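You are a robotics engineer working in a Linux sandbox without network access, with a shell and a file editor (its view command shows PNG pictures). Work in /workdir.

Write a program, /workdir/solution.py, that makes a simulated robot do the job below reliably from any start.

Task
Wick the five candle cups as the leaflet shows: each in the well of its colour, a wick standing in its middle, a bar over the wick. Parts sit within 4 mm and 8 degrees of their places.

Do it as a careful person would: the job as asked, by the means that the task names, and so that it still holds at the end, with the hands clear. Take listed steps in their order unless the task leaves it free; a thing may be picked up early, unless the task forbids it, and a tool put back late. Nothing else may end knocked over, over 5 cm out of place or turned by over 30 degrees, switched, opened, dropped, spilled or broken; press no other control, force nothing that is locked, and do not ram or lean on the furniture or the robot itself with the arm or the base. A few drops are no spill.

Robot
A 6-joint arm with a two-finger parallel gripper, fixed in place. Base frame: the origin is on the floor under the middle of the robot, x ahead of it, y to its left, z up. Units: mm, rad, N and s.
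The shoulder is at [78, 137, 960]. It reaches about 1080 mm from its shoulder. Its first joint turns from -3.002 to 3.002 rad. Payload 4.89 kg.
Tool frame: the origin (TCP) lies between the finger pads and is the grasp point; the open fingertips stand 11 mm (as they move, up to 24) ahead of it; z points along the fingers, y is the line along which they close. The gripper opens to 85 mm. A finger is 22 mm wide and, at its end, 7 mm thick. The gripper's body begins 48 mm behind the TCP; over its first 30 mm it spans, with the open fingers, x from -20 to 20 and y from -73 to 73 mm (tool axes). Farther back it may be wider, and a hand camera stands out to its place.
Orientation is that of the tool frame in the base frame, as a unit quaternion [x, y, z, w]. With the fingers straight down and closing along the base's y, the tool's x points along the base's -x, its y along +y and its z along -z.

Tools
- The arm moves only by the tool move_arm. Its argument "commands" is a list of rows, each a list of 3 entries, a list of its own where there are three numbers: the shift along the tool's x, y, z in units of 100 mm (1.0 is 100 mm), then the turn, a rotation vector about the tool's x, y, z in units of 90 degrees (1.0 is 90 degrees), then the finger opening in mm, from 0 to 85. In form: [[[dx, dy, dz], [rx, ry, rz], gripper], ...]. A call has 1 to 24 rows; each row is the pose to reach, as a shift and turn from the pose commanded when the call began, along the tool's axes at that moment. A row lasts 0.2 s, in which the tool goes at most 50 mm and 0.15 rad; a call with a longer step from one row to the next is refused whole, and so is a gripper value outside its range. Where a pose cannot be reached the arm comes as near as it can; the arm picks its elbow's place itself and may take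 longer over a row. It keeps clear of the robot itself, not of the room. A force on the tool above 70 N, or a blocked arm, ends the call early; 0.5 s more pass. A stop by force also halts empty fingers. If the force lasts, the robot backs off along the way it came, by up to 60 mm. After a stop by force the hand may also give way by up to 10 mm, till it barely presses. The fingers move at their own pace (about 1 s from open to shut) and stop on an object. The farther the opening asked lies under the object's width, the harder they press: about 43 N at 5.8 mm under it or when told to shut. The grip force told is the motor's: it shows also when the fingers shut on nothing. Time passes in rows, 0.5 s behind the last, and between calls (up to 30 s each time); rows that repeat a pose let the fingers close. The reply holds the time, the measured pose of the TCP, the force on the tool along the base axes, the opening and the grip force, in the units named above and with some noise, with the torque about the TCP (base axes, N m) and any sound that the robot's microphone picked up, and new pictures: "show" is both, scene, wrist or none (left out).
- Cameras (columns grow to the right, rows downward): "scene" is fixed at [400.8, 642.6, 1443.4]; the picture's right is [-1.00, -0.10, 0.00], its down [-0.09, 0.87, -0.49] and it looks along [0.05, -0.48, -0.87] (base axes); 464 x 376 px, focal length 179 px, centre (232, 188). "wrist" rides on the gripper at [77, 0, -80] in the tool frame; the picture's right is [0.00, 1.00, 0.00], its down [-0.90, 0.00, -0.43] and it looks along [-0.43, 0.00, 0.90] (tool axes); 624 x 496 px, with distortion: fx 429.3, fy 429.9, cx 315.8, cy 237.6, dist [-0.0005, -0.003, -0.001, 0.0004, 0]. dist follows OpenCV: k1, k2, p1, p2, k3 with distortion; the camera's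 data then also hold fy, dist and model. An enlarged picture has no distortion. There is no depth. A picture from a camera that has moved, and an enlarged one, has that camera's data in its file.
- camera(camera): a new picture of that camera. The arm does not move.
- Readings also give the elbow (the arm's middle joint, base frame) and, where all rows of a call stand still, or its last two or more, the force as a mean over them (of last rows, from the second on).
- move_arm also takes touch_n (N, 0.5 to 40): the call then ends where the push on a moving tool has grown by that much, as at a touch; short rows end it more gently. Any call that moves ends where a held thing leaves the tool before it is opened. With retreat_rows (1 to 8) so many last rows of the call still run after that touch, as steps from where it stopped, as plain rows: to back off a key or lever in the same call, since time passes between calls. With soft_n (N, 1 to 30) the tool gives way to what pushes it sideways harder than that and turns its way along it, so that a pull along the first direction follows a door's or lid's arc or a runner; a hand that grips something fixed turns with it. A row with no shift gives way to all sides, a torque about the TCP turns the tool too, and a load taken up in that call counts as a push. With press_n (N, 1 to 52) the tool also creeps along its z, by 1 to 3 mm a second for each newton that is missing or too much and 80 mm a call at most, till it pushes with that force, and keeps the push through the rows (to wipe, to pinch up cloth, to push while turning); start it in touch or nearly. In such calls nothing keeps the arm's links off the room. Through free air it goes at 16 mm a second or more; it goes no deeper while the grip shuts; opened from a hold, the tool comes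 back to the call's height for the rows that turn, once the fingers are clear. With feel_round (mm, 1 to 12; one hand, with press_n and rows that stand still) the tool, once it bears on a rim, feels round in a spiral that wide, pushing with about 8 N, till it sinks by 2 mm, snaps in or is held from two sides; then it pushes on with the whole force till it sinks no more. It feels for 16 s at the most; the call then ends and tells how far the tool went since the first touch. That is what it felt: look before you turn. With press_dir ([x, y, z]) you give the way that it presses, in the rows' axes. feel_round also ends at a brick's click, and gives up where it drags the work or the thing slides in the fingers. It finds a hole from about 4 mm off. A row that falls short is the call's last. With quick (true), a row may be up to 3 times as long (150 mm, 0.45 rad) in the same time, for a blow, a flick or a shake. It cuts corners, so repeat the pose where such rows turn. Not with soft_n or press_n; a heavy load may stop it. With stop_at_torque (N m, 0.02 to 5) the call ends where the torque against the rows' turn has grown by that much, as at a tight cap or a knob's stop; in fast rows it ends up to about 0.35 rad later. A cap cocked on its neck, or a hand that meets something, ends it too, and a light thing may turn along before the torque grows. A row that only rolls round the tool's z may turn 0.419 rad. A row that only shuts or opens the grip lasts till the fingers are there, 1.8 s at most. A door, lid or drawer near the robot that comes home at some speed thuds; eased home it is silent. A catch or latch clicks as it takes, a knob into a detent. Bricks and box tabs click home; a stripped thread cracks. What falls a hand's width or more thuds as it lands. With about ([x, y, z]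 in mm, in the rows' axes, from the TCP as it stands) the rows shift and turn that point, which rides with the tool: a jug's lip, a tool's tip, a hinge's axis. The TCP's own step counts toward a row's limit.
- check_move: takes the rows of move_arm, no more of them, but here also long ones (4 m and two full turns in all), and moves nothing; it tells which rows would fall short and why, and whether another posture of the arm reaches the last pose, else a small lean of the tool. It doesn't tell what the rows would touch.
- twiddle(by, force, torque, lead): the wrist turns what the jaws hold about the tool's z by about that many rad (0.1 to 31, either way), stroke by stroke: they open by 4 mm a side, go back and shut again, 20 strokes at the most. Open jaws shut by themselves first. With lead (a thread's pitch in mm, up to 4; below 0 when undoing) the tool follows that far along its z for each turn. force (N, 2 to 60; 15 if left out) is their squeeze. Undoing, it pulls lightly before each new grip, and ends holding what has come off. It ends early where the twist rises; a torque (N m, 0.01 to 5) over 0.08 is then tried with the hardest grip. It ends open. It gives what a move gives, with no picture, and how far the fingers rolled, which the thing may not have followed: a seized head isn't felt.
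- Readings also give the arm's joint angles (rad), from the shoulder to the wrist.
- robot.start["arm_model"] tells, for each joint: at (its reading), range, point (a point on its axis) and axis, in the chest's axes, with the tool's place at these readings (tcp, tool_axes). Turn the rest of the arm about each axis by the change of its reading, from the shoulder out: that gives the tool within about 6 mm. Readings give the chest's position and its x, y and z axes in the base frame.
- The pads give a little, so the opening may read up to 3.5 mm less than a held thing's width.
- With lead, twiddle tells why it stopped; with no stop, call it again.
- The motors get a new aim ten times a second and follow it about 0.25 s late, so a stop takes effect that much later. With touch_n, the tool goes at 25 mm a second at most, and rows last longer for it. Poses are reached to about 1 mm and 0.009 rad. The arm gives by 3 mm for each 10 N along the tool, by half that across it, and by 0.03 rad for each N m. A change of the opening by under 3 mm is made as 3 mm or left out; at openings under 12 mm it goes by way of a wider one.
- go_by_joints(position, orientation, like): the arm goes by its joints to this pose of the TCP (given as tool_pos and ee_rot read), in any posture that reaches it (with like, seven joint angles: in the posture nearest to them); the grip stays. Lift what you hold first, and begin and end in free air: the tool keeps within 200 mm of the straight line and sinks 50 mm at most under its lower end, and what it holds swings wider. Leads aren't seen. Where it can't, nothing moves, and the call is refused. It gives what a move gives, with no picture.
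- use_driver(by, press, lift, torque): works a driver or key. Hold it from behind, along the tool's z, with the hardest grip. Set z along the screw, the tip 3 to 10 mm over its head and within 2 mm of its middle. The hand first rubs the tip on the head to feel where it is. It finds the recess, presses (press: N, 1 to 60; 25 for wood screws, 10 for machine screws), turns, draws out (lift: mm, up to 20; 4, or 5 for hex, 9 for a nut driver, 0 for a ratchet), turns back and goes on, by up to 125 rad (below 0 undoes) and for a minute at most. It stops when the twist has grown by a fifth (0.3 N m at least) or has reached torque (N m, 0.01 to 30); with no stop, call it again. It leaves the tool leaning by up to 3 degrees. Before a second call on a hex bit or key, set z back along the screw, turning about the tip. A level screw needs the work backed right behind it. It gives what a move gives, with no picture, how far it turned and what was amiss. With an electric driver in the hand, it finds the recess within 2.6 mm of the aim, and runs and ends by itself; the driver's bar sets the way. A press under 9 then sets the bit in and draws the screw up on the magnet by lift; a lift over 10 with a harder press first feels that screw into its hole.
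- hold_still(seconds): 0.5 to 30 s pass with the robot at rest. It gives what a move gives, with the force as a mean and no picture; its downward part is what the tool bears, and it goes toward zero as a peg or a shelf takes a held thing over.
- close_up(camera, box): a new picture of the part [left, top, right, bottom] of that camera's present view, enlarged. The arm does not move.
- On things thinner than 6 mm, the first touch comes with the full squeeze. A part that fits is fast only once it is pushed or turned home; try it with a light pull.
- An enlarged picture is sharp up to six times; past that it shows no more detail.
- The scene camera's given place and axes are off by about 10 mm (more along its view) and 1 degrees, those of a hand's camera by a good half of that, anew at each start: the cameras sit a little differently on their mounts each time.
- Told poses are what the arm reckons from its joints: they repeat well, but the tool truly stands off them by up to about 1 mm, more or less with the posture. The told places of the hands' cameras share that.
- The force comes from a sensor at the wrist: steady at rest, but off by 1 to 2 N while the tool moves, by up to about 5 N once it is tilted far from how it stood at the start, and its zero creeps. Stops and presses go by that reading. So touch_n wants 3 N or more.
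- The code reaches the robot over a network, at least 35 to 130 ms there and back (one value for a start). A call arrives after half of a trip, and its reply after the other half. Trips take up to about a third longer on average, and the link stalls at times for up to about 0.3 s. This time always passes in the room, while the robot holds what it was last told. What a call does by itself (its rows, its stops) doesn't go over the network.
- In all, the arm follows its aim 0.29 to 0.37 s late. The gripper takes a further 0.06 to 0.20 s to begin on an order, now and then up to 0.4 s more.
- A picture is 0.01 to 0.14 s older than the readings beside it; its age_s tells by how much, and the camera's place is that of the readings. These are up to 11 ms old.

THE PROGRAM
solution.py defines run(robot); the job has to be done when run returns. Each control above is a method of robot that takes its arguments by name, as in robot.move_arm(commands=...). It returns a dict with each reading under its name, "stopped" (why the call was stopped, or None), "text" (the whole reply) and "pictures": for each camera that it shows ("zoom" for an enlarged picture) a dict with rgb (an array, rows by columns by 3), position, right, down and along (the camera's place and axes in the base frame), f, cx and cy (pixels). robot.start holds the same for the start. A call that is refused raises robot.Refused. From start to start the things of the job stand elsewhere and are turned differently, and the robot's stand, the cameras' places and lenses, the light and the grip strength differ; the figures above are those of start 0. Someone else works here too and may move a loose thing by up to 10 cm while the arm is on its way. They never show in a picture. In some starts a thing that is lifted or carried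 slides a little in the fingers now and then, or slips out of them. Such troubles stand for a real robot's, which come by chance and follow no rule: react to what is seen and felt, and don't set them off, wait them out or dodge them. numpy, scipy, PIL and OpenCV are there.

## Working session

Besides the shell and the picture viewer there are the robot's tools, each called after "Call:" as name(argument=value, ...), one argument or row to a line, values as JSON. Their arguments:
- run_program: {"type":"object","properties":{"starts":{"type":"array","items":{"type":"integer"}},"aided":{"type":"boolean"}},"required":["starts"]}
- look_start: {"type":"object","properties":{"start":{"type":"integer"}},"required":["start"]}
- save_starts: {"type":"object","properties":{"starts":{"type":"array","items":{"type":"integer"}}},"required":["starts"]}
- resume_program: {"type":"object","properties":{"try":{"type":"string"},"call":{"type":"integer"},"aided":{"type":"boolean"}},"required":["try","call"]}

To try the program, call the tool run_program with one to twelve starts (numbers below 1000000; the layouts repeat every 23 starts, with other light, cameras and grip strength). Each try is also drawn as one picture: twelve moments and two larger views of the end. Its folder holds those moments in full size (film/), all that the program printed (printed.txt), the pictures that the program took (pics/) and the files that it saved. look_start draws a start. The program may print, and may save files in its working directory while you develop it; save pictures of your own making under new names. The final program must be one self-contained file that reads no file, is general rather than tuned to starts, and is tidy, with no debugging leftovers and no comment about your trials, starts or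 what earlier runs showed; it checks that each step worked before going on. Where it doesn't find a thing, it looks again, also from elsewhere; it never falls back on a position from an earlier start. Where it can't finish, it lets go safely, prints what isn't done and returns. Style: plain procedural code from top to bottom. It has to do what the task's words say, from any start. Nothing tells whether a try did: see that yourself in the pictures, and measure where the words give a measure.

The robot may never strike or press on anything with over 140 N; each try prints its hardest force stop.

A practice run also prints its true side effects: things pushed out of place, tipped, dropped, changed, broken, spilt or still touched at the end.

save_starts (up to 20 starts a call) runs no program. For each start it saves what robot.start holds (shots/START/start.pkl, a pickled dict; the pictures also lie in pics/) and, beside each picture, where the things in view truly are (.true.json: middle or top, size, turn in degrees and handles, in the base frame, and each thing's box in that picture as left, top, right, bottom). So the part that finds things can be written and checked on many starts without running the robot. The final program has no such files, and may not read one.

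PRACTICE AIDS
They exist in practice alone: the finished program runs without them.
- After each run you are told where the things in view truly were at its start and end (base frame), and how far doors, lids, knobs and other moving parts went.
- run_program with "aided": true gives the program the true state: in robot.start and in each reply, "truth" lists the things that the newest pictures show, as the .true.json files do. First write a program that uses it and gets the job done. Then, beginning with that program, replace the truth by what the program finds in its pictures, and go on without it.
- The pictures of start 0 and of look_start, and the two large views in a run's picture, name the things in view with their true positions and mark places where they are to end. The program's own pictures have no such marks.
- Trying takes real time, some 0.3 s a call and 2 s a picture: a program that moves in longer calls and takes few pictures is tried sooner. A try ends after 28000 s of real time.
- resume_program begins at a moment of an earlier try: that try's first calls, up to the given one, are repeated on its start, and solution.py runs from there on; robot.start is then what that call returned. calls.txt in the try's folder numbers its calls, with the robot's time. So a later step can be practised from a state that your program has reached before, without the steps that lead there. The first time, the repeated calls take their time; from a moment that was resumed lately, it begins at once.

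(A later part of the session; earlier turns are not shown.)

```bash
cd /workdir && cat src/e_plan.py src/f_look.py
```

```text
# ---------------------------------------------------------------- choosing how to take and set down a part

def grip(base, tip, pitch, width, cost, skew=0):
    """Holds in a part's frame: the fingertips' middle at `tip`, the hand pitched about the closing line.

    A skewed hold comes down rolled about the part's x; the closing fingers then turn the part true.
    """
    pose = base @ shift(*tip) @ pointing_down(0, pitch) @ shift(0, 0, -fingertip(width))
    return [Record(pose=pose, approach=turn(X, skew) @ pose, width=width, opening=min(width + play, 85),
                   cost=cost + extra) for play, extra in ((18, 0), (9, 6))]


def bar_grips(pitch, sine, cosine):
    """Holds by the ends, across the width and across the thickness."""
    holds, pointing, sideways = [], -np.array([sine, 0, cosine]), np.array([-cosine, 0, sine])
    for (overlap, cost), x in itertools.product(((8.5, 4), (6.5, 10)), (0, 6, -6)):
        depth = overlap - 8 * abs(sine) - 6 * abs(cosine)
        holds += grip(turn(Z, 90), depth * pointing + x * sideways, pitch, 66, cost + abs(x))
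    for x, cost, thickness in ((0, 0, 8), (16, 5, 8), (-16, 5, 8), (30, 45, 12), (-30, 45, 12)):
        if abs(pitch) > 45:
            break
        tip = np.array((x, 0, (-2.5 if pitch else -0.8) + 11 * abs(sine)))
        holds += grip(np.eye(4), tip, pitch, 16, cost)
        holds += grip(turn(X, 180), tip - (2 if pitch else 3.5) * Z, pitch, 16, cost + 10)
        for sign in (1, -1):
            holds += grip(np.eye(4), tip - Z, pitch, 16, cost + 15, skew=15 * sign)
            holds += grip(np.eye(4), tip - 2 * Z, pitch, 16, cost + 25, skew=30 * sign)
            for skew in (0, 15, -15):
                holds += grip(shift(0, 0, 6 - thickness / 2) @ turn(X, 90 * sign), tip, pitch, thickness,
                              cost + 15 + abs(skew), skew)
    return holds


def wick_grips(pitch, cosine):
    """Holds at the top of a standing wick, and across the rod of a lying one."""
    holds = grip(np.eye(4), 25 * Z, pitch, 3.5, 0) if abs(pitch) <= 35 else []
    if -90 <= pitch <= -25 or pitch == 90:
        for along, cost in ((-2, 10), (-17, 22)):
            holds += grip(np.eye(4), (np.sign(pitch) * (11 * cosine - 4.3), 0, along), pitch, 3.5, cost)
    return holds


@lru_cache(maxsize=None)
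def grips(kind):
    holds = []
    for pitch in (0, 15, -15, 25, -25, 35, -35, 45, -45, 60, -60, 90, -90, 120, -120, 135, -135, 150, -150, 180):
        sine, cosine = np.sin(np.radians(pitch)), np.cos(np.radians(pitch))
        if kind == "bar":
            holds += bar_grips(pitch, sine, cosine)
        if kind == "cup":
            holds += grip(np.eye(4), (-10 * sine, 0, 3.5 * cosine), pitch, 52, 0)
        if kind == "wick":
            holds += wick_grips(pitch, cosine)
    return sorted(holds, key=lambda hold: hold.cost + (lean(hold.pose) / 15) ** 2)


def turned(kind, pose):
    """The poses that look the same as this one."""
    return [pose @ turn(Z, yaw) for yaw in range(0, 360, 180 if kind == "bar" else 10)]


def easiest(world, bodies, poses, hand, hold, bound):
    """Among (cost, pose) of a part, the one that is easiest for the hand at `hand` in the part's frame."""
    options = []
    for extra, pose in poses:
        tool = pose @ hand
        cost = extra + (lean(tool) / 10) ** 2
        if cost < bound and lean(tool) < 67 and abs(tool[2, 1]) < 0.65:
            spare = min(reach_left(world, backed_off(tool, height), ARM_FOLDED) for height in (0, 70))
            roll = roll_of(world, tool)
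            if spare > 8 and abs(roll) < ROLL_LIMIT:
                options.append((cost + max(0, 40 - spare) / 5 + 0.6 * abs(roll + 0.5), len(options), pose))
    best = bound, None
    for cost, _, pose in sorted(options):
        tight = 0
        for height, gap in ((0, hold.opening), (0, hold.width), (25, hold.opening), (55, hold.opening)):
            if cost + tight < best[0]:
                tight = max(tight, crowding(world, bodies, backed_off(pose @ hand, height), gap))
        if cost + tight < best[0]:
            best = cost + tight, pose
    return best


def seat(world, kind, well):
    """Where a part of this kind belongs at a well."""
    if kind == "cup":
        return world.jig @ shift(*WELLS[well]) @ shift(0, 0, 27.5 - WELL_DEPTH)
    cup = seat(world, "cup", well)
    return cup @ shift(0, 0, CUP_FLOOR + 12.5) if kind == "wick" else cup @ shift(0, 0, 29.5) @ turn(Z, 90)


def sits_rightly(kind, pose, place):
    skew = angle(pose[:3, 0], place[:3, 0]) if kind == "bar" else 0
    return (distance(pose, place) < (6 if kind == "cup" else 3.5)
            and angle(pose[:3, 2], Z) < 6 and min(skew, 180 - skew) < 6)


def seated(world, kind, well):
    """The part that sits rightly at this well, or None."""
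    place = seat(world, kind, well)
    for part in world.parts:
        if part.kind == kind and part.colour in (None, well) and sits_rightly(kind, part.pose, place):
            return part
    return None


def resting(world, kind, spot, attitude):
    """The pose of a part in this attitude a little above a spot on the board."""
    pose = world.board @ shift(*spot) @ attitude
    return shift(0, 0, world.board[2, 3] - extent(kind, pose)[0] + (4 if kind == "bar" else 1)) @ pose


def free_spot(world, part):
    """The spot on the board that is farthest from all else, where a part can be set down for a new hold."""
    spots, bodies = grid(range(-240, 121, 30), (-85, -55, -25), [0]), obstacles(world, part)
    points = carry(world.board, spots + 15 * Z)
    free = np.min([gap_to(body, points) for body in bodies], axis=0)
    return spots[np.argmax(np.minimum(free, 130) - 0.03 * norm(points - part.pose[:3, 3], axis=1))]


def destinations(world, part, well):
    """Where a part may be brought, the best first: to its seat, or onto the board upright, lying or as it is.

    Each is given as the well (or None), the poses with their costs, and the solids around them.
    """
    kind = part.kind
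    if well is not None:
        place, under = seat(world, kind, well), [seated(world, other, well) for other in KINDS[:KINDS.index(kind)]]
        rim = [solid(seat(world, "cup", well), (0, 0, 27.5), 26, wall=3.7, margin=0.3, comfort=0)] if under else []
        yield (well, [(0, tipped(pose, 8) if kind == "wick" else pose) for pose in turned(kind, place)],
               close_to(obstacles(world, part, *under), place[:3, 3], 380) + rim)
    spot = free_spot(world, part)
    bodies = close_to(obstacles(world, part), carry(world.board, spot), 380)
    tilts = [(0, turn(X, 0))] + {"bar": [(6, turn(X, 25)), (6, turn(X, -25))],
                                 "cup": [(12, turn(Y, 15)), (12, turn(Y, -15))], "wick": []}[kind]
    headings = (90, 270, 60, 120, 240, 300, 0, 180) if kind == "bar" else range(0, 360, 30)
    yield None, [(cost, resting(world, kind, spot, turn(Z, yaw) @ tilt))
                 for cost, tilt in tilts for yaw in headings], bodies
    over = {"bar": [turn(Z, 90) @ turn(X, 90), turn(Z, 90) @ turn(X, -90)],
            "cup": [turn(Y, 90), turn(Y, -90)], "wick": [turn(Y, 96), turn(Y, -96)]}[kind]
    yield None, [(0, resting(world, kind, spot, turn(Z, yaw) @ lying)) for lying in over for yaw in (0, 180)], bodies
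    yield None, [(0, resting(world, kind, spot, frame(world.board[:3, :3].T @ part.pose[:3, :3])))], bodies


def misgiving(part, tool):
    """A cost for coming at a part in a way that has failed before."""
    return 50 * sum(angle(tool[:3, 2], failed[:3, 2]) < 18 and angle(tool[:3, 1], failed[:3, 1]) < 25
                    for failed in part.failed_tools)


def plan_pick(world, part, well, tight=False):
    """The easiest hold that brings a part to a well, or else to where it is easier to take; or None.

    In a tight plan the hold is shallower, and the hand may come closer than usual to the things around.
    """
    here = [Record(**{**vars(body), "margin": 0.6 * body.margin - 1.4 if tight else body.margin})
            for body in close_to(obstacles(world, part), part.pose[:3, 3], 380)]
    start = part.pose if part.kind == "bar" else about_axis(part.pose[:3, 3], part.pose[:3, 2])
    poses, holds = turned(part.kind, shift(0, 0, 2 if tight else 0) @ start), grips(part.kind)
    for target, goals, there in destinations(world, part, well):
        best, possible = Record(cost=150, hold=None), []
        for hold in holds:
            starts = [(hold.cost + misgiving(part, pose @ hold.approach), pose) for pose in poses]
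            cost, pose = easiest(world, here, starts, hold.approach, hold, best.cost)
            if pose is not None:
                possible.append(hold)
                put_cost, goal = easiest(world, there, goals, hold.pose, hold, best.cost - cost)
                if goal is not None:
                    best = Record(cost=cost + put_cost, hold=hold, tool=pose @ hold.approach, well=target)
        if best.hold:
            return best
        holds = possible
    return None


def plan_put(world, well):
    """The well (or None) and the pose to bring the held part to, as it now sits in the hand.

    Where nothing else suits, it goes onto the board as it hangs from a hand that points down.
    """
    for target, goals, there in destinations(world, world.held, well):
        raised = [(cost + 30, shift(0, 0, 4) @ pose) for cost, pose in goals if target is None]
        _, goal = easiest(world, there, goals + raised, inv(world.in_hand), world.hold, 150)
        if goal is not None:
            return target, goal
    tool = rolled(world, carry(world.board, free_spot(world, world.held)), -Z, 0)
    return None, shift(0, 0, world.board[2, 3] - underside(world, tool)) @ tool @ world.in_hand

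# ---------------------------------------------------------------- looking around

# Places on the board to look at (x, y), each with the hand's yaw and pitch.
SURVEY = [(-290, -20, 150, 0), (-330, -90, 125, 0), (-330, -70, 80, 10), (-250, -80, 100, 20),
          (-130, -150, 125, 10), (-30, -100, 75, 20), (90, -240, 50, 10), (180, -200, 110, 10),
          (270, -150, 60, 10), (300, 40, 35, 0), (350, 100, 60, 0), (330, 80, 90, 0), (300, -10, 125, 0)]
WIDER_SURVEY = [(420, 100, 60, 0), (450, -40, 100, 0), (430, -150, 40, 0), (300, -280, 70, 10), (150, -280, 30, 10),
                (0, -280, 100, 10), (-150, -260, 60, 10), (-320, -220, 130, 10), (-400, -60, 120, 0),
                (-360, 100, 100, 0), (-280, 90, 135, 0), (-100, 20, 60, 0), (120, 0, 110, 0), (260, 120, 70, 0)]
JIG_VIEWS = [(-70, 100, 130, 0), (70, 100, 125, 0), (70, 100, 50, 0), (-70, 100, 55, 0)]
NEAREST_LOOK = 350


def hide_held(world, view):
    """Mark the pixels that the held part covers."""
    if world.held and world.held.kind != "wick":
        pixels = project(view, carry(view.tool @ world.in_hand, EDGES[world.held.kind][:, :3]))
        cover = cv2.fillConvexPoly(np.zeros_like(view.free), cv2.convexHull(np.int32(pixels)), 1)
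        view.free = view.free & (1 - cv2.dilate(cover, np.ones((7, 7), np.uint8)))


def look(world, places, away=350, height=10):
    """Views of places on the board, past what is held; the hand leans as it must to get there."""
    views, sight = [], CAMERA_PLACE + CAMERA_AXES @ (0.35 * away if world.held else 0, 0, away)
    if not world.held:
        world.opening = 85
    for x, y, yaw, pitch in places:
        target = shift(*carry(world.board, (x, y, height)))
        for leaning in sorted(range(pitch - 50, 41, 10), key=lambda leaning: abs(leaning - pitch)):
            tool = target @ pointing_down(yaw, leaning) @ shift(*-sight)
            if (reach_left(world, tool) > 20 and norm((tool[:3, 3] - world.shoulder)[:2]) > NEAREST_LOOK
                    and abs(roll_of(world, tool)) < ROLL_LIMIT
                    and crowding(world, surroundings(world), tool, 85) < np.inf):
                try:
                    views.append(travel(world, aloft(world, tool)))
                    hide_held(world, views[-1])
                except Trouble as trouble:
                    print(f"Leaving out a view: {trouble}")
                    back_off(world)
                break
    return views


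def refit(world, views, part, pose, least=1):
    """A part's pose in these views, close to the one expected, and its score."""
    kind, views = part.kind, screened(views, obstacles(world, part), pose[:3, 3])
    if kind == "cup":
        pose = mouth_up(views, pose)
    guesses = [pose] + [pose @ turn(X, roll) for roll in (10, -10) if kind == "bar"]
    offsets = grid(span(4, 1), span(4, 1), [0] if len(views) == 1 else [-2, 0, 2])
    slack = (3, 3, 0.2 if len(views) == 1 else 3, 0.1, 0.1, 0.1)
    return settled(world, views, kind, *best_fit(views, kind, guesses, offsets, 1.5, least=least, slack=slack), least)


def refit_in_cup(world, views, cup, *ignored):
    """The pose and the score of a wick in a cup at this pose: upright, unless a leaning one fits better."""
    upright = shift(*cup[:3, 3] + (CUP_FLOOR + 12.5) * Z)
    views, offsets = screened(views, obstacles(world, *ignored), upright[:3, 3]), grid(span(2, 1), span(2, 1), [0])
    standing = best_fit(views, "wick", [upright], offsets, 1.5, slack=TIED)
    guesses = [shift(0, 0, tilt / 6) @ tipped(upright, tilt, yaw)
               for tilt in (3, 6, 9) for yaw in range(0, 360, 30)]
    leaning = best_fit(views, "wick", guesses, offsets, 1.5, tries=6, slack=(2, 2, 0.1, 0.05, 0.05, 0.05))
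    log('     in cup: standing %.2f leaning %.2f tilt %.0f' % (standing[1], leaning[1], angle(leaning[0][:3, 2], Z))) #D
    return leaning if leaning[1] > standing[1] + 0.1 else standing


def update_jig(world, views):
    """Follow the jig, with what it bears, if it has been moved."""
    views = screened(views_of(views, world.jig[:3, 3]), obstacles(world)[1:], world.jig[:3, 3], 200)
    if len(views) < 2 or score(views, "jig", world.jig, least=2) > 0.4:
        return
    guesses = [world.jig @ turn(Z, yaw) for yaw in span(20, 2)]
    pose, mark = best_fit(views, "jig", guesses, grid(span(110, 5), span(110, 5), [0]), 3, least=2, slack=FLAT)
    log('JIG', pose[:3, 3], mark) #D
    if mark > 0.45:
        for part in world.parts:
            if ground(world, part.pose[:3, 3]) == world.jig[2, 3]:
                part.pose = pose @ inv(world.jig) @ part.pose
        world.jig = pose


def judge(world, views, part):
    """A known part's pose and score in these views; None if they don't show enough of its place.

    A wick under a bar doesn't show well in any.
    """
    near = views_of(views, part.pose[:3, 3])
    showing = [view for view in screened(near, obstacles(world, part), part.pose[:3, 3])
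               if agreement(view, part.kind, part.pose) is not None]
    if len(showing) < 2 or (part.kind == "wick" and is_covered(world, part)):
        return None
    return refit(world, near, part, part.pose, least=2)


def take_stock(world, views, well=None):
    """Bring the list of parts up to date; those in their seats only at a well that the views were taken of."""
    if len(views) < 2:
        return
    update_jig(world, views)
    for kind in KINDS:
        elsewhere = [seated(world, kind, other) for other in ALL_WELLS if other != well]
        for part in [part for part in world.parts if part.kind == kind and not among(part, elsewhere)]:
            seen = judge(world, views, part)
            if seen:
                log('stock', kind, part.pose[:3, 3], '->', seen[0][:3, 3], 'tilt %.1f mark %.2f' % (angle(seen[0][:3, 2], Z), seen[1])) #D
                part.pose, part.mark = seen
                if part.mark < ACCEPT[kind]:
                    forget(world, part)
        if sum(part.kind == kind and part.failures < 3 for part in world.parts + [world.held] if part) < len(WELLS):
            add_parts(world, views, kind)
    dbg_stock(world, views) #D


def sides_of(world, point, *sides):
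    """Places for views of a point; each side is a yaw, counted from the way the arm reaches, and a pitch."""
    x, y, _ = carry(inv(world.board), point)
    return [(x, y, heading(point - world.shoulder) + yaw, pitch) for yaw, pitch in sides]


def look_for_mouth(world, cup):
    """Look along a lying cup from both ends, to tell its mouth from its base."""
    x, y, _ = carry(inv(world.board), cup.pose[:3, 3])
    views = look(world, [(x, y, heading(way * cup.pose[:3, 2]), -15) for way in (1, -1)], away=280, height=25)
    cup.pose = refit(world, views, cup, cup.pose)[0] if views else cup.pose


def close_views(world, well):
    """Views of a well from close by, which show the floor of its cup."""
    places = sides_of(world, seat(world, "cup", well)[:3, 3], (-60, 10), (0, 10), (60, 10))
    return look(world, places, away=230, height=55)


def inspect(world, well):
    log('INSPECT', well) #D
    take_stock(world, close_views(world, well), well)


def in_doubt(world, views, well):
    """Whether these views speak against a part that is thought to sit rightly at a well."""
    for part in filter(None, [seated(world, kind, well) for kind in KINDS]):
        seen = judge(world, views, part)
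        log('  well', well, part.kind, seen and (seen[0][:3, 3] - seat(world, part.kind, well)[:3, 3], 'tilt %.1f mark %.2f' % (angle(seen[0][:3, 2], Z), seen[1]))) #D
        if seen and (seen[1] < 0.55 or not sits_rightly(part.kind, seen[0], seat(world, part.kind, well))):
            return True
    return False


def look_around(world, point):
    """Take stock of what lies around a point, and of the wells near it."""
    views = look(world, sides_of(world, point, (-40, 0), (0, 10), (40, 0)))
    take_stock(world, views)
    for well in ALL_WELLS:
        apart = level_distance(shift(*point), seat(world, "cup", well))
        if apart < 40 or (apart < 120 and in_doubt(world, views, well)):
            inspect(world, well)


def look_at_jig(world):
    """Check that all that has been seated is still in its place."""
    views = look(world, JIG_VIEWS, away=290, height=70)
    take_stock(world, views)
    for well in ALL_WELLS:
        if in_doubt(world, views, well):
            inspect(world, well)


def find_workplace(world):
    """Find the jig, the board, the leaflet and the parts, and how the camera sits on the hand."""
    for x, y in ((170, 480), (400, 420), (-60, 480), (170, 600), (170, 330)):
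        tool = shift(*world.shoulder + (x, y, 150)) @ pointing_down(90, 5)
        first = move_freely(world, swing(world, world.tool, tool), picture=True)
        jig = spot_jig(first)
        if jig is None:
            continue
        world.jig, world.board = jig, facing_robot(jig) @ shift(0, -100, -JIG_SIZE[2])
        world.leaflet = behind(world.board)
        views = [first] + look(world, [(0, 60, 30, 0), (0, 60, 150, 0)])
        world.mount, world.jig = calibrate(views, jig)
        if score(views, "jig", world.jig) < 0.5:
            world.mount = np.eye(4)
            continue
        world.board = find_board(views, world.jig)
        world.leaflet = find_leaflet(views, world.board)
        views += look(world, SURVEY)
        world.mount, world.jig = calibrate(views, world.jig)
        world.board = find_board(views, world.jig)
        world.colours = label_colours(views, world.jig)
        log('jig', world.jig[:3, 3], heading(world.jig[:3, 0]), 'board', world.board[:3, 3], heading(world.board[:3, 0]), 'mount', world.mount[:3, 3], 'leaflet', (inv(world.board) @ world.leaflet)[:3, 3]) #D
        take_stock(world, views)
        return
    raise Trouble("the jig isn't found")
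```

```bash
cd /workdir && cat src/g_job.py src/z_debug.py
```

```text
# ---------------------------------------------------------------- taking and setting down

# How far over its seat a part is held for the look before it goes in, and how far over it begins to go in.
LOOK_HEIGHT = {"cup": 58, "wick": 66, "bar": 52}
ENTRY_HEIGHT = {"cup": WELL_DEPTH, "wick": 48, "bar": CUP_FLOOR + 25}
MOST_FAILURES = 7


def aside(world, tool, way):
    """The pose, shifted level along the fingers' closing line: toward the robot, or below 0 away from it."""
    side = unit(tool[:3, 1] * (1, 1, 0))
    return shift(*side * way * np.copysign(1, side @ (world.shoulder - tool[:3, 3]))) @ tool


def past_bar(world, tool):
    """The pose, shifted across the held bar, so that the camera sees what lies under it."""
    if abs(world.in_hand[1, 0]) < 0.7:
        return aside(world, tool, 32)
    return shift(*-30 * unit(tool[:3, 0] * (1, 1, 0))) @ tool


def approach(world, part, plan, leeway):
    """Go over a part, see it from there and correct the plan; tells whether the plan is still good."""
    world.opening = plan.hold.opening
    rise = extent(part.kind, part.pose)[1] + 16 - underside(world, plan.tool)
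    if part.kind == "bar" and part.pose[2, 3] > world.jig[2, 3] + 30:
        rise += 25
    view = travel(world, within_reach(world, backed_off(plan.tool, rise)))
    pose, mark = refit(world, [view], part, part.pose)
    dbg(world, 'pick', view, part.kind, pose, mark, part.pose) #D
    if mark < ACCEPT[part.kind]:
        raise Trouble(f"a {part.kind} isn't where it was")
    change = twist_of(inv(part.pose) @ pose)
    plan.tool, part.pose = pose @ inv(part.pose) @ plan.tool, pose
    if norm(change[3:5]) > 1:
        raise Trouble(f"a {part.kind} lies the other way round")
    grounded = crowding(world, [], shift(0, 0, 3) @ plan.tool, world.opening) == np.inf
    if norm(change[:3]) > 2.5 * leeway or norm(change[3:]) > 0.1 * leeway or grounded:
        return False
    if not can_pass(world, [plan.tool, within_reach(world, backed_off(plan.tool, 130))]):
        raise Trouble(f"the arm doesn't get at a {part.kind} this way")
    return True


def close_on(world, part, plan):
    """Go down to a part and shut the fingers on it."""
    over = backed_off(plan.tool, world.tool[2, 3] - plan.tool[2, 3] - 6)
    missed = feel_down(world, [over, plan.tool], 4)
    if missed > 2.5:
        raise Trouble(f"the fingers met something on their way to a {part.kind}")
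    if world.reply["stopped"]:
        move(world, [shift(0, 0, 1) @ world.tool])
    set_opening(world, plan.hold.width - 7)
    log('  grip missed %.1f gap %.1f force %.0f' % (missed, world.gap, world.reply["grasp_force"]), world.reply["stopped"]) #D
    if not holds(world, plan.hold.width):
        set_opening(world, plan.hold.opening)
        raise Trouble(f"the fingers didn't close on a {part.kind}")


def pick(world, part, well):
    """Take a part, with a hold that suits its way to the well; gives the well, or None if none does."""
    if part.kind == "cup" and abs(part.pose[2, 2]) < 0.7:
        look_for_mouth(world, part)
    for attempt in range(4):
        plan = plan_pick(world, part, well) or plan_pick(world, part, well, tight=True)
        if plan is None:
            raise Trouble(f"no way to hold a {part.kind}")
        log('pick', part.kind, part.pose[:3, 3], 'tilt %d -> well' % angle(part.pose[:3, 2], Z), well, plan.well, 'cost %d grip %d/%d lean %d' % (plan.cost, plan.hold.width, plan.hold.opening, lean(plan.tool))) #D
        try:
            if approach(world, part, plan, leeway=1 + attempt / 2):
                close_on(world, part, plan)
                break
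            if attempt == 3:
                raise Trouble(f"the views of a {part.kind} don't agree")
        except Trouble:
            part.failed_tools.append(plan.tool)
            raise
    forget(world, part)
    part.failed_tools, error = [], (inv(world.tool) @ plan.tool)[:3, 3]
    world.held, world.hold, world.in_hand = part, plan.hold, shift(error[0], 0, error[2]) @ inv(plan.hold.pose)
    return plan.well


def find_held(world, view):
    """The held part's pose in the tool's frame, or None; it may have slid or swung between the pads."""
    kind, expected = world.held.kind, view.tool @ world.in_hand
    pivot, axes = view.tool @ shift(0, 0, fingertip(world.gap) - 7), view.tool[:3, :3].T
    pose = fit([view], kind, expected, slack=(1, 1, 0.3, 0.02, 0.02, 0.02) if kind == "wick" else LOOSE)
    mark = score([view], kind, pose) if kind == "wick" and distance(pose, expected) < 1.5 else 0
    for pitches, reach, enough, lead in (((0,), 4, 1, 0.04), (span(48, 6), 14, 0.6, 0.12)):
        if mark < enough:
            guesses = [pivot @ turn(Y, pitch) @ inv(pivot) @ expected for pitch in pitches]
            found = best_fit([view], kind, guesses, grid(span(reach, 1), [0], span(reach, 1)) @ axes, 2,
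                             slack=(2, 2, 2, 0.05, 0.05, 0.05))
            if found[1] > mark + lead:
                pose, mark = found
    dbg(world, 'hold', view, kind, pose, mark, expected) #D
    return inv(view.tool) @ pose if mark > 0.42 else None


def measure_entry(world, view, well):
    """Where the held part has to go in at a well, and where it has to end: two level shifts from its seat."""
    kind = world.held.kind
    hide_held(world, view)
    place = seat(world, kind, well)
    if kind == "cup":
        views = screened([view], obstacles(world)[1:], place[:3, 3], 200)
        jig, mark = best_fit(views, "jig", [world.jig], grid(span(4, 1), span(4, 1), [0]), 1.5, slack=FLAT)
        entry = end = carry(jig, WELLS[well])
        dbg(world, 'jig', views[0], 'jig', jig, mark, world.jig) #D
    else:
        views = screened([view], obstacles(world, seated(world, "cup", well)), place[:3, 3])
        cup, mark = best_fit(views, "cup", [seat(world, "cup", well)], grid(span(4, 1), span(4, 1), [0]), 1.5,
                             slack=FLAT)
        dbg(world, 'target', views[0], 'cup', cup, mark, seat(world, "cup", well)) #D
        entry = end = cup[:3, 3]
    if kind == "bar":
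        wick, wick_mark = refit_in_cup(world, [view], cup, seated(world, "wick", well))
        dbg(world, 'target', view, 'wick', wick, wick_mark, seated(world, "wick", well).pose) #D
        entry, mark = carry(wick, 40 * Z), min(mark, wick_mark)
    if mark < 0.35:
        raise Trouble(f"the place for the {kind} isn't as it was")
    return [shift(*(point - place[:3, 3])[:2], 0) for point in (entry, end)]


def insert(world, view, well, goal):
    """Lower the held part into its seat, and tell whether it got there.

    A wick comes down tipped and a little short, and then slides until the tab's low edge meets the wall
    of the recess in the cup's floor.
    """
    kind, hand = world.held.kind, inv(world.in_hand)
    entry, end = [offset @ goal @ shift(-1.7 if kind == "wick" else 0, 0, 0) @ hand
                  for offset in measure_entry(world, view, well)]
    above, near = [shift(0, 0, height) @ entry for height in (LOOK_HEIGHT[kind] - 4, ENTRY_HEIGHT[kind] + 10)]
    move_freely(world, [above, above, near], step=25)
    path = [shift(0, 0, ENTRY_HEIGHT[kind] - 8) @ entry, shift(0, 0, -3) @ end]
    missed = feel_down(world, path, 8 if kind == "cup" else 3) - 3
    log('  put missed %.1f' % missed, 'off', (world.tool[:3, 3] - path[-1][:3, 3])[:2], 'force', world.reply['force'], short(world.reply["stopped"])) #D
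    if missed > (5 if kind == "wick" else 2.5):
        move_freely(world, [shift(0, 0, LOOK_HEIGHT[kind] - missed) @ world.tool], step=20)
        return False
    if kind == "wick":
        home = shift(*3.7 * goal[:2, 0], missed) @ end
        move(world, [home, home], step=1.5, touch_n=4)
        log('  slid off', (world.tool[:3, 3] - home[:3, 3]), 'force', world.reply['force'], short(world.reply["stopped"])) #D
    return True


def shows_wick(world, views, well):
    """Whether one of the views shows the wick of a well standing in its place."""
    wick = seated(world, "wick", well)
    return any(refit_in_cup(world, [view], seat(world, "cup", well), wick)[1] > 0.5 for view in views)


def check_seat(world, part, well):
    """Tell from above whether the part sits rightly, from one side and if in doubt from the other too.

    A bar has to have its wick through it; a wick that doesn't show there is no longer counted on.
    """
    above, place, views = world.tool, seat(world, part.kind, well), []
    world.opening = 85
    for way in (32, -32):
        views.append(move_freely(world, [aside(world, above, way)], step=12, picture=True))
        if part.kind == "wick":
            part.pose, mark = refit_in_cup(world, views, seat(world, "cup", well), part)
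        else:
            part.pose, mark = refit(world, views, part, place)
        dbg(world, 'left', views[-1], part.kind, part.pose, mark, place) #D
        threaded = part.kind != "bar" or shows_wick(world, views[-1:], well)
        if threaded and mark > ACCEPT[part.kind] and seated(world, part.kind, well):
            return True
    if part.kind == "bar" and not shows_wick(world, views + close_views(world, well), well):
        forget(world, seated(world, "wick", well))
    return False


def put(world, well):
    """Set the held part into its seat at a well, or else onto the board, and see how it came to rest."""
    part, kind = world.held, world.held.kind
    for attempt in range(8):
        target, goal = plan_put(world, well if attempt < 5 else None)
        hover = shift(0, 0, 40 if target is None else LOOK_HEIGHT[kind]) @ goal @ inv(world.in_hand)
        view = travel(world, past_bar(world, hover) if kind == "bar" and target is not None else hover)
        if not holds(world, world.hold.width):
            raise Trouble(f"the {kind} has slipped out")
        thought, seen = world.in_hand, find_held(world, view)
        if seen is not None:
            world.in_hand, change = seen, twist_of(inv(thought) @ seen)
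            if (norm(change[:3]) > 3.5 or norm(change[3:]) > 0.09) and attempt < 7:
                continue
        if target is None:
            feel_down(world, [shift(0, 0, -12) @ goal @ inv(world.in_hand)], 3)
            break
        if seen is None:
            well = None
        elif insert(world, view, target, goal):
            break
        elif attempt >= 2:
            raise Trouble(f"the {kind} doesn't go in")
    part.pose = world.tool @ world.in_hand
    let_go(world)
    world.parts.append(part)
    move_freely(world, [backed_off(world.tool, 8), aloft(world, world.tool, 12)], step=30)
    if target is None or not check_seat(world, part, target):
        part.failures += 1
        look_around(world, part.pose[:3, 3])


# ---------------------------------------------------------------- the job

def open_wells(world, kind):
    """The wells that are ready for a part of this kind and don't have it yet, the farthest first."""
    before = KINDS[:KINDS.index(kind)]
    wells = [well for well in ALL_WELLS
             if not seated(world, kind, well) and all(seated(world, other, well) for other in before)]
    return sorted(wells, key=lambda well: carry(inv(world.board) @ world.jig, WELLS[well])[0])


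def strays(world, kind, well):
    """The parts at a well that are in the way of one of this kind, the uppermost kind first."""
    return [part for other in KINDS[KINDS.index(kind):][::-1] for part in world.parts
            if part.kind == other and level_distance(part.pose, seat(world, "cup", well)) < 34]


def next_move(world, kind):
    """The part to take next and its well (None: out of the way), or None if there is nothing to be done.

    Parts that gave no trouble go first; among them the high-lying ones, which may rest on others.
    """
    done, choices = [seated(world, kind, well) for well in ALL_WELLS], []
    loose = [part for part in world.parts if part.kind == kind and not among(part, done)]
    for rank, well in enumerate(open_wells(world, kind)):
        suited = [part for part in loose if part.colour in (None, well)]
        for part in strays(world, kind, well)[:1] or suited:
            cost = part.failures + is_covered(world, part), rank, distance(part.pose, world.jig) - 10 * part.pose[2, 3]
            if part.failures < MOST_FAILURES:
                choices.append((cost, part, well if among(part, suited) else None))
    return min(choices, key=lambda choice: choice[0])[1:] if choices else None


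def carry_out(world, part, well):
    """Take a part and bring it to a well or out of the way; after a trouble, look and go on."""
    for attempt in range(5):
        try:
            if not world.held:
                well = pick(world, part, well)
            ready = attempt < 2 and well in open_wells(world, part.kind) and not strays(world, part.kind, well)
            put(world, well if ready else None)
        except Trouble as trouble:
            print(f"Looking again: {trouble}")
            log('TROUBLE', world.tool[:3, 3], trouble) #D
            part.failures += 1
            place = world.tool if world.held or world.reply["stopped"] else part.pose
            back_off(world)
            look_around(world, place[:3, 3])
        if not world.held:
            return
    raise Trouble(f"the {part.kind} can't be set down")


def undone(world):
    return [(kind, well) for kind in KINDS for well in ALL_WELLS if not seated(world, kind, well)]


def do_step(world, kind):
    """Give every well that is ready for it a part of this kind, and check the result."""
    searches = iter((SURVEY + JIG_VIEWS, WIDER_SURVEY, SURVEY + JIG_VIEWS))
    for _ in range(25):
        if not open_wells(world, kind):
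            break
        chosen = next_move(world, kind)
        if chosen:
            carry_out(world, *chosen)
            continue
        places = next(searches, None)
        if places is None:
            break
        take_stock(world, look(world, places))
        for well in ALL_WELLS:
            if open_wells(world, kind) and not next_move(world, kind):
                inspect(world, well)
    look_at_jig(world)


def do_job(world):
    """Do the steps in their order; go back to an earlier one if its result doesn't hold."""
    rounds = dict.fromkeys(KINDS, 0)
    while True:
        due = [kind for kind in KINDS if open_wells(world, kind) and rounds[kind] < 3]
        if not due:
            return
        rounds[due[0]] += 1
        do_step(world, due[0])


def withdraw(world):
    """Set down what is still held, and raise the open hand clear of everything."""
    if world.held:
        spot = carry(world.board, free_spot(world, world.held))
        over = aloft(world, shift(*(spot - (world.tool @ world.in_hand)[:3, 3])[:2], 0) @ world.tool)
        move(world, [aloft(world, world.tool), over])
        feel_down(world, [shift(0, 0, spot[2] - underside(world, world.tool)) @ world.tool], 3)
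        let_go(world)
    move(world, [aloft(world, world.tool, 40)], step=25)


def run(robot):
    start = robot.start
    start = dbg_start(robot) #D
    shoulder = np.add(start["chest position"], start["arm_model"]["point"][0])
    world = Record(robot=robot, shoulder=shoulder, camera_place=told_place(start), mount=np.eye(4),
                   offset=np.zeros(3), opening=85, parts=[], held=None)
    take_reply(world, start)
    dbg_begin(world) #D
    try:
        find_workplace(world)
    except (Trouble, robot.Refused) as trouble:
        print(f"Not done: all cups, wicks and bars; {trouble}")
        return
    try:
        do_job(world)
    except (Trouble, robot.Refused) as trouble:
        print(f"Stopped: {trouble}")
    withdraw(world)
    for kind, well in undone(world):
        print(f"Not done: the {kind} at well {well + 1}.")
    dbg_end(world) #D

import pickle, time
np.set_printoptions(precision=1, suppress=True, linewidth=200)
CAP = 1250
RESUME = None
DBG = Record(world=None, n=0, file=None, calls=0)
NAMES = {'cup': 'candle cup', 'wick': 'tabbed wick', 'bar': 'centring bar', 'jig': 'pouring jig'}
def short(s): return None if s is None else s[:40]
def log(*a, quiet=False):
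    if DBG.world is None: return
    print('%4d %5.0fs' % (DBG.calls, DBG.world.reply['t']), *a, file=DBG.file, flush=True)
DROPS = dict(cup=2, wick=2, bar=2)
def staged(world, f, k):
    rows = k['commands']
    if not hasattr(DBG, 'rng'):
        DBG.rng = np.random.default_rng(int(abs(world.reply['tool_pos'][0] * 1000 + world.reply['tool_pos'][1] * 10 + world.shoulder[1] * 7777))); DBG.left = dict(DROPS)
    fresh = world.held and getattr(DBG, 'hold', None) is not world.in_hand and getattr(DBG, 'part', None) is not world.held
    if world.held and 'touch_n' not in k and len(rows) > 8 and fresh:
        DBG.part = world.held
        if DBG.left[world.held.kind] and DBG.rng.random() < 0.5:
            DBG.left[world.held.kind] -= 1
            n = int(DBG.rng.integers(3, 7) if DBG.rng.random() < 0.7 else DBG.rng.integers(3, len(rows) - 1))
            rows = rows[:n] + [[a, b, min(85, world.hold.width + 14)] for a, b, _ in rows[n:n + 2]]
            r = dict(f(commands=rows)); r['stopped'] = 'staged in row %d: the held thing left the tool' % n
            return r
    return f(**k)
def dbg_start(robot):
    if 'arm_model' in robot.start: return robot.start
    start = dict(robot.camera(camera='wrist')); start['arm_model'] = dict(point=[RESUME]); start['chest position'] = np.zeros(3)
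    return start
def dbg_begin(world):
    DBG.world = world; DBG.file = open('log.txt', 'w'); robot = world.robot
    class Counting:
        def __getattr__(self, name):
            f = getattr(robot, name)
            if name in ('start', 'Refused'): return f
            def g(*a, **k):
                DBG.calls += 1
                if world.reply['t'] > CAP: log('CAP'); raise SystemError('cap')
                r = staged(world, f, k) if name == 'move_arm' and 'truth' in world.reply else f(*a, **k)
                if r.get('stopped') and 'as much as was asked' not in r['stopped']: log('STOP', r['stopped'], r['tool_pos'], r['finger_gap'])
                if 'out of reach' in r['text']: log('SHORT', [l for l in r['text'].splitlines() if 'out of reach' in l][0][40:], r['tool_pos'])
                return r
            return g
    world.robot = Counting()
def truth_err(world, kind, pose):
    T = [t for t in world.reply.get('truth') or [] if t['name'] == NAMES[kind]]
    if not T: return ''
    t = min(T, key=lambda t: norm(pose[:3, 3] - t['centre']))
    return 'vs truth %s tilt %.0f/%s' % (pose[:3, 3] - t['centre'], angle(pose[:3, 2], Z), t.get('tilt'))
def picture_of(view, items):
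    im = np.uint8(np.clip(view.rgb, 0, 255))[:, :, ::-1].copy(); im[view.free == 0] = im[view.free == 0] // 4 * 3
    for kind, pose, colour in items:
        for u in drawn(view, kind, pose)[1]:
            if abs(u).max() < 2000: cv2.circle(im, tuple(np.int32(u * 16)), 12, colour, -1, cv2.LINE_AA, 4)
    return im
def keep(view):
    d = dict(vars(view)); d['rgb'] = cv2.imencode('.png', DBG.world.reply['pictures']['wrist']['rgb'])[1]; d['pic'] = {k: v for k, v in DBG.world.reply['pictures']['wrist'].items() if k != 'rgb'}; d['mount'] = DBG.world.mount; d['free'] = cv2.imencode('.png', view.free)[1]; d['spread'] = {}; d['place'] = DBG.world.camera_place; d.pop('tensor'); return d
def dbg(world, name, view, kind, pose, mark, before):
    ch = twist_of(inv(before) @ pose)
    log('   ', name, kind, 'mark %.2f' % mark, 'd', pose[:3, 3] - before[:3, 3], 'rot', np.degrees(ch[3:]), truth_err(world, kind, pose))
    cv2.imwrite('d%04d_%s_%s.jpg' % (DBG.calls, name, kind), picture_of(view, [(kind, pose, (0, 0, 255))]))
    pickle.dump(dict(view=keep(view), kind=kind, pose=pose, before=before, truth=world.reply.get('truth'), jig=world.jig), open('d%04d_%s_%s.pkl' % (DBG.calls, name, kind), 'wb'))
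def dbg_stock(world, views):
    log('parts:', ' '.join('%s%s(%d,%d,%d t%d %.2f)' % (p.kind[0], '' if p.colour is None else p.colour, *p.pose[:3, 3], angle(p.pose[:3, 2], Z), p.mark) for p in world.parts))
    ims = [picture_of(v, [(p.kind, p.pose, (0, 0, 255)) for p in world.parts]) for v in views]
    while len(ims) % 3: ims.append(0 * ims[0])
    cv2.imwrite('d%04d_stock.jpg' % DBG.calls, np.vstack([np.hstack(ims[k:k + 3]) for k in range(0, len(ims), 3)]))
    dbg_state(world)
def dbg_state(world):
    pickle.dump({k: v for k, v in vars(world).items() if k not in ('robot', 'reply')}, open('s%04d.pkl' % DBG.calls, 'wb'))
def dbg_end(world):
    log('END undone', undone(world), 'cpu %.0f' % time.process_time(), 'MB', __import__('resource').getrusage(0).ru_maxrss // 1024); print('end t=%.0f' % world.reply['t'], 'undone', undone(world))
```

```bash
cd /workdir && grep -n '.\{111,\}' src/[a-g]*.py | grep -v '#D$' | awk -F: '{print $1":"$2": "length($0)-length($1)-length($2)-2}' | tr '\n' ' '; echo; grep -h "TROUBLE" runs/0[01]*/log.txt runs/02*/log.txt 2>/dev/null | sed 's/.*\] //' | cut -c1-60 | sed 's/[0-9]\+/N/g' | sort | uniq -c | sort -rn | head -20
```

```text
src/b_vision.py:70: 112 src/b_vision.py:96: 112 src/c_find.py:19: 115 src/c_find.py:115: 111 src/c_find.py:157: 120 src/c_find.py:173: 112 src/c_find.py:201: 116 src/c_find.py:217: 116 src/c_find.py:231: 116 src/c_find.py:258: 117 src/c_find.py:263: 111 src/d_motion.py:2: 111 src/d_motion.py:73: 111 src/d_motion.py:80: 111 src/d_motion.py:211: 113 src/d_motion.py:216: 115 src/d_motion.py:217: 112 src/d_motion.py:232: 118 src/e_plan.py:47: 113 src/e_plan.py:129: 115 src/e_plan.py:130: 115 src/e_plan.py:142: 117 src/f_look.py:8: 116 src/f_look.py:10: 112 src/f_look.py:53: 118 src/f_look.py:59: 115 src/f_look.py:74: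 111 src/f_look.py:97: 111 src/f_look.py:110: 116 src/g_job.py:81: 111 src/g_job.py:237: 119 src/g_job.py:249: 111 
    159 staged in row N: the held thing left the tool
     35 no way to hold a bar
     18 stopped in row N: the held thing left the tool; the commande
     17 no way to hold a wick
     11 a cup isn't where it was
      9 the arm falls short
      8 a cup lies the other way round
      7 the bar doesn't go in
      6 the place for the bar isn't as it was
      5 the fingers met something on their way to a bar
      5 the fingers didn't close on a wick
      5 no way to set down the wick
      4 the wick doesn't go in
      4 a wick isn't where it was
      4 a bar isn't where it was
      2 stopped in row N: the held thing left the tool; the command
      1 the views of a bar don't agree
      1 stopped in row N: the force on the tool passed its limit at 
      1 stopped in row N: the force on the tool passed its limit at
      1 no way to hold a cup
```

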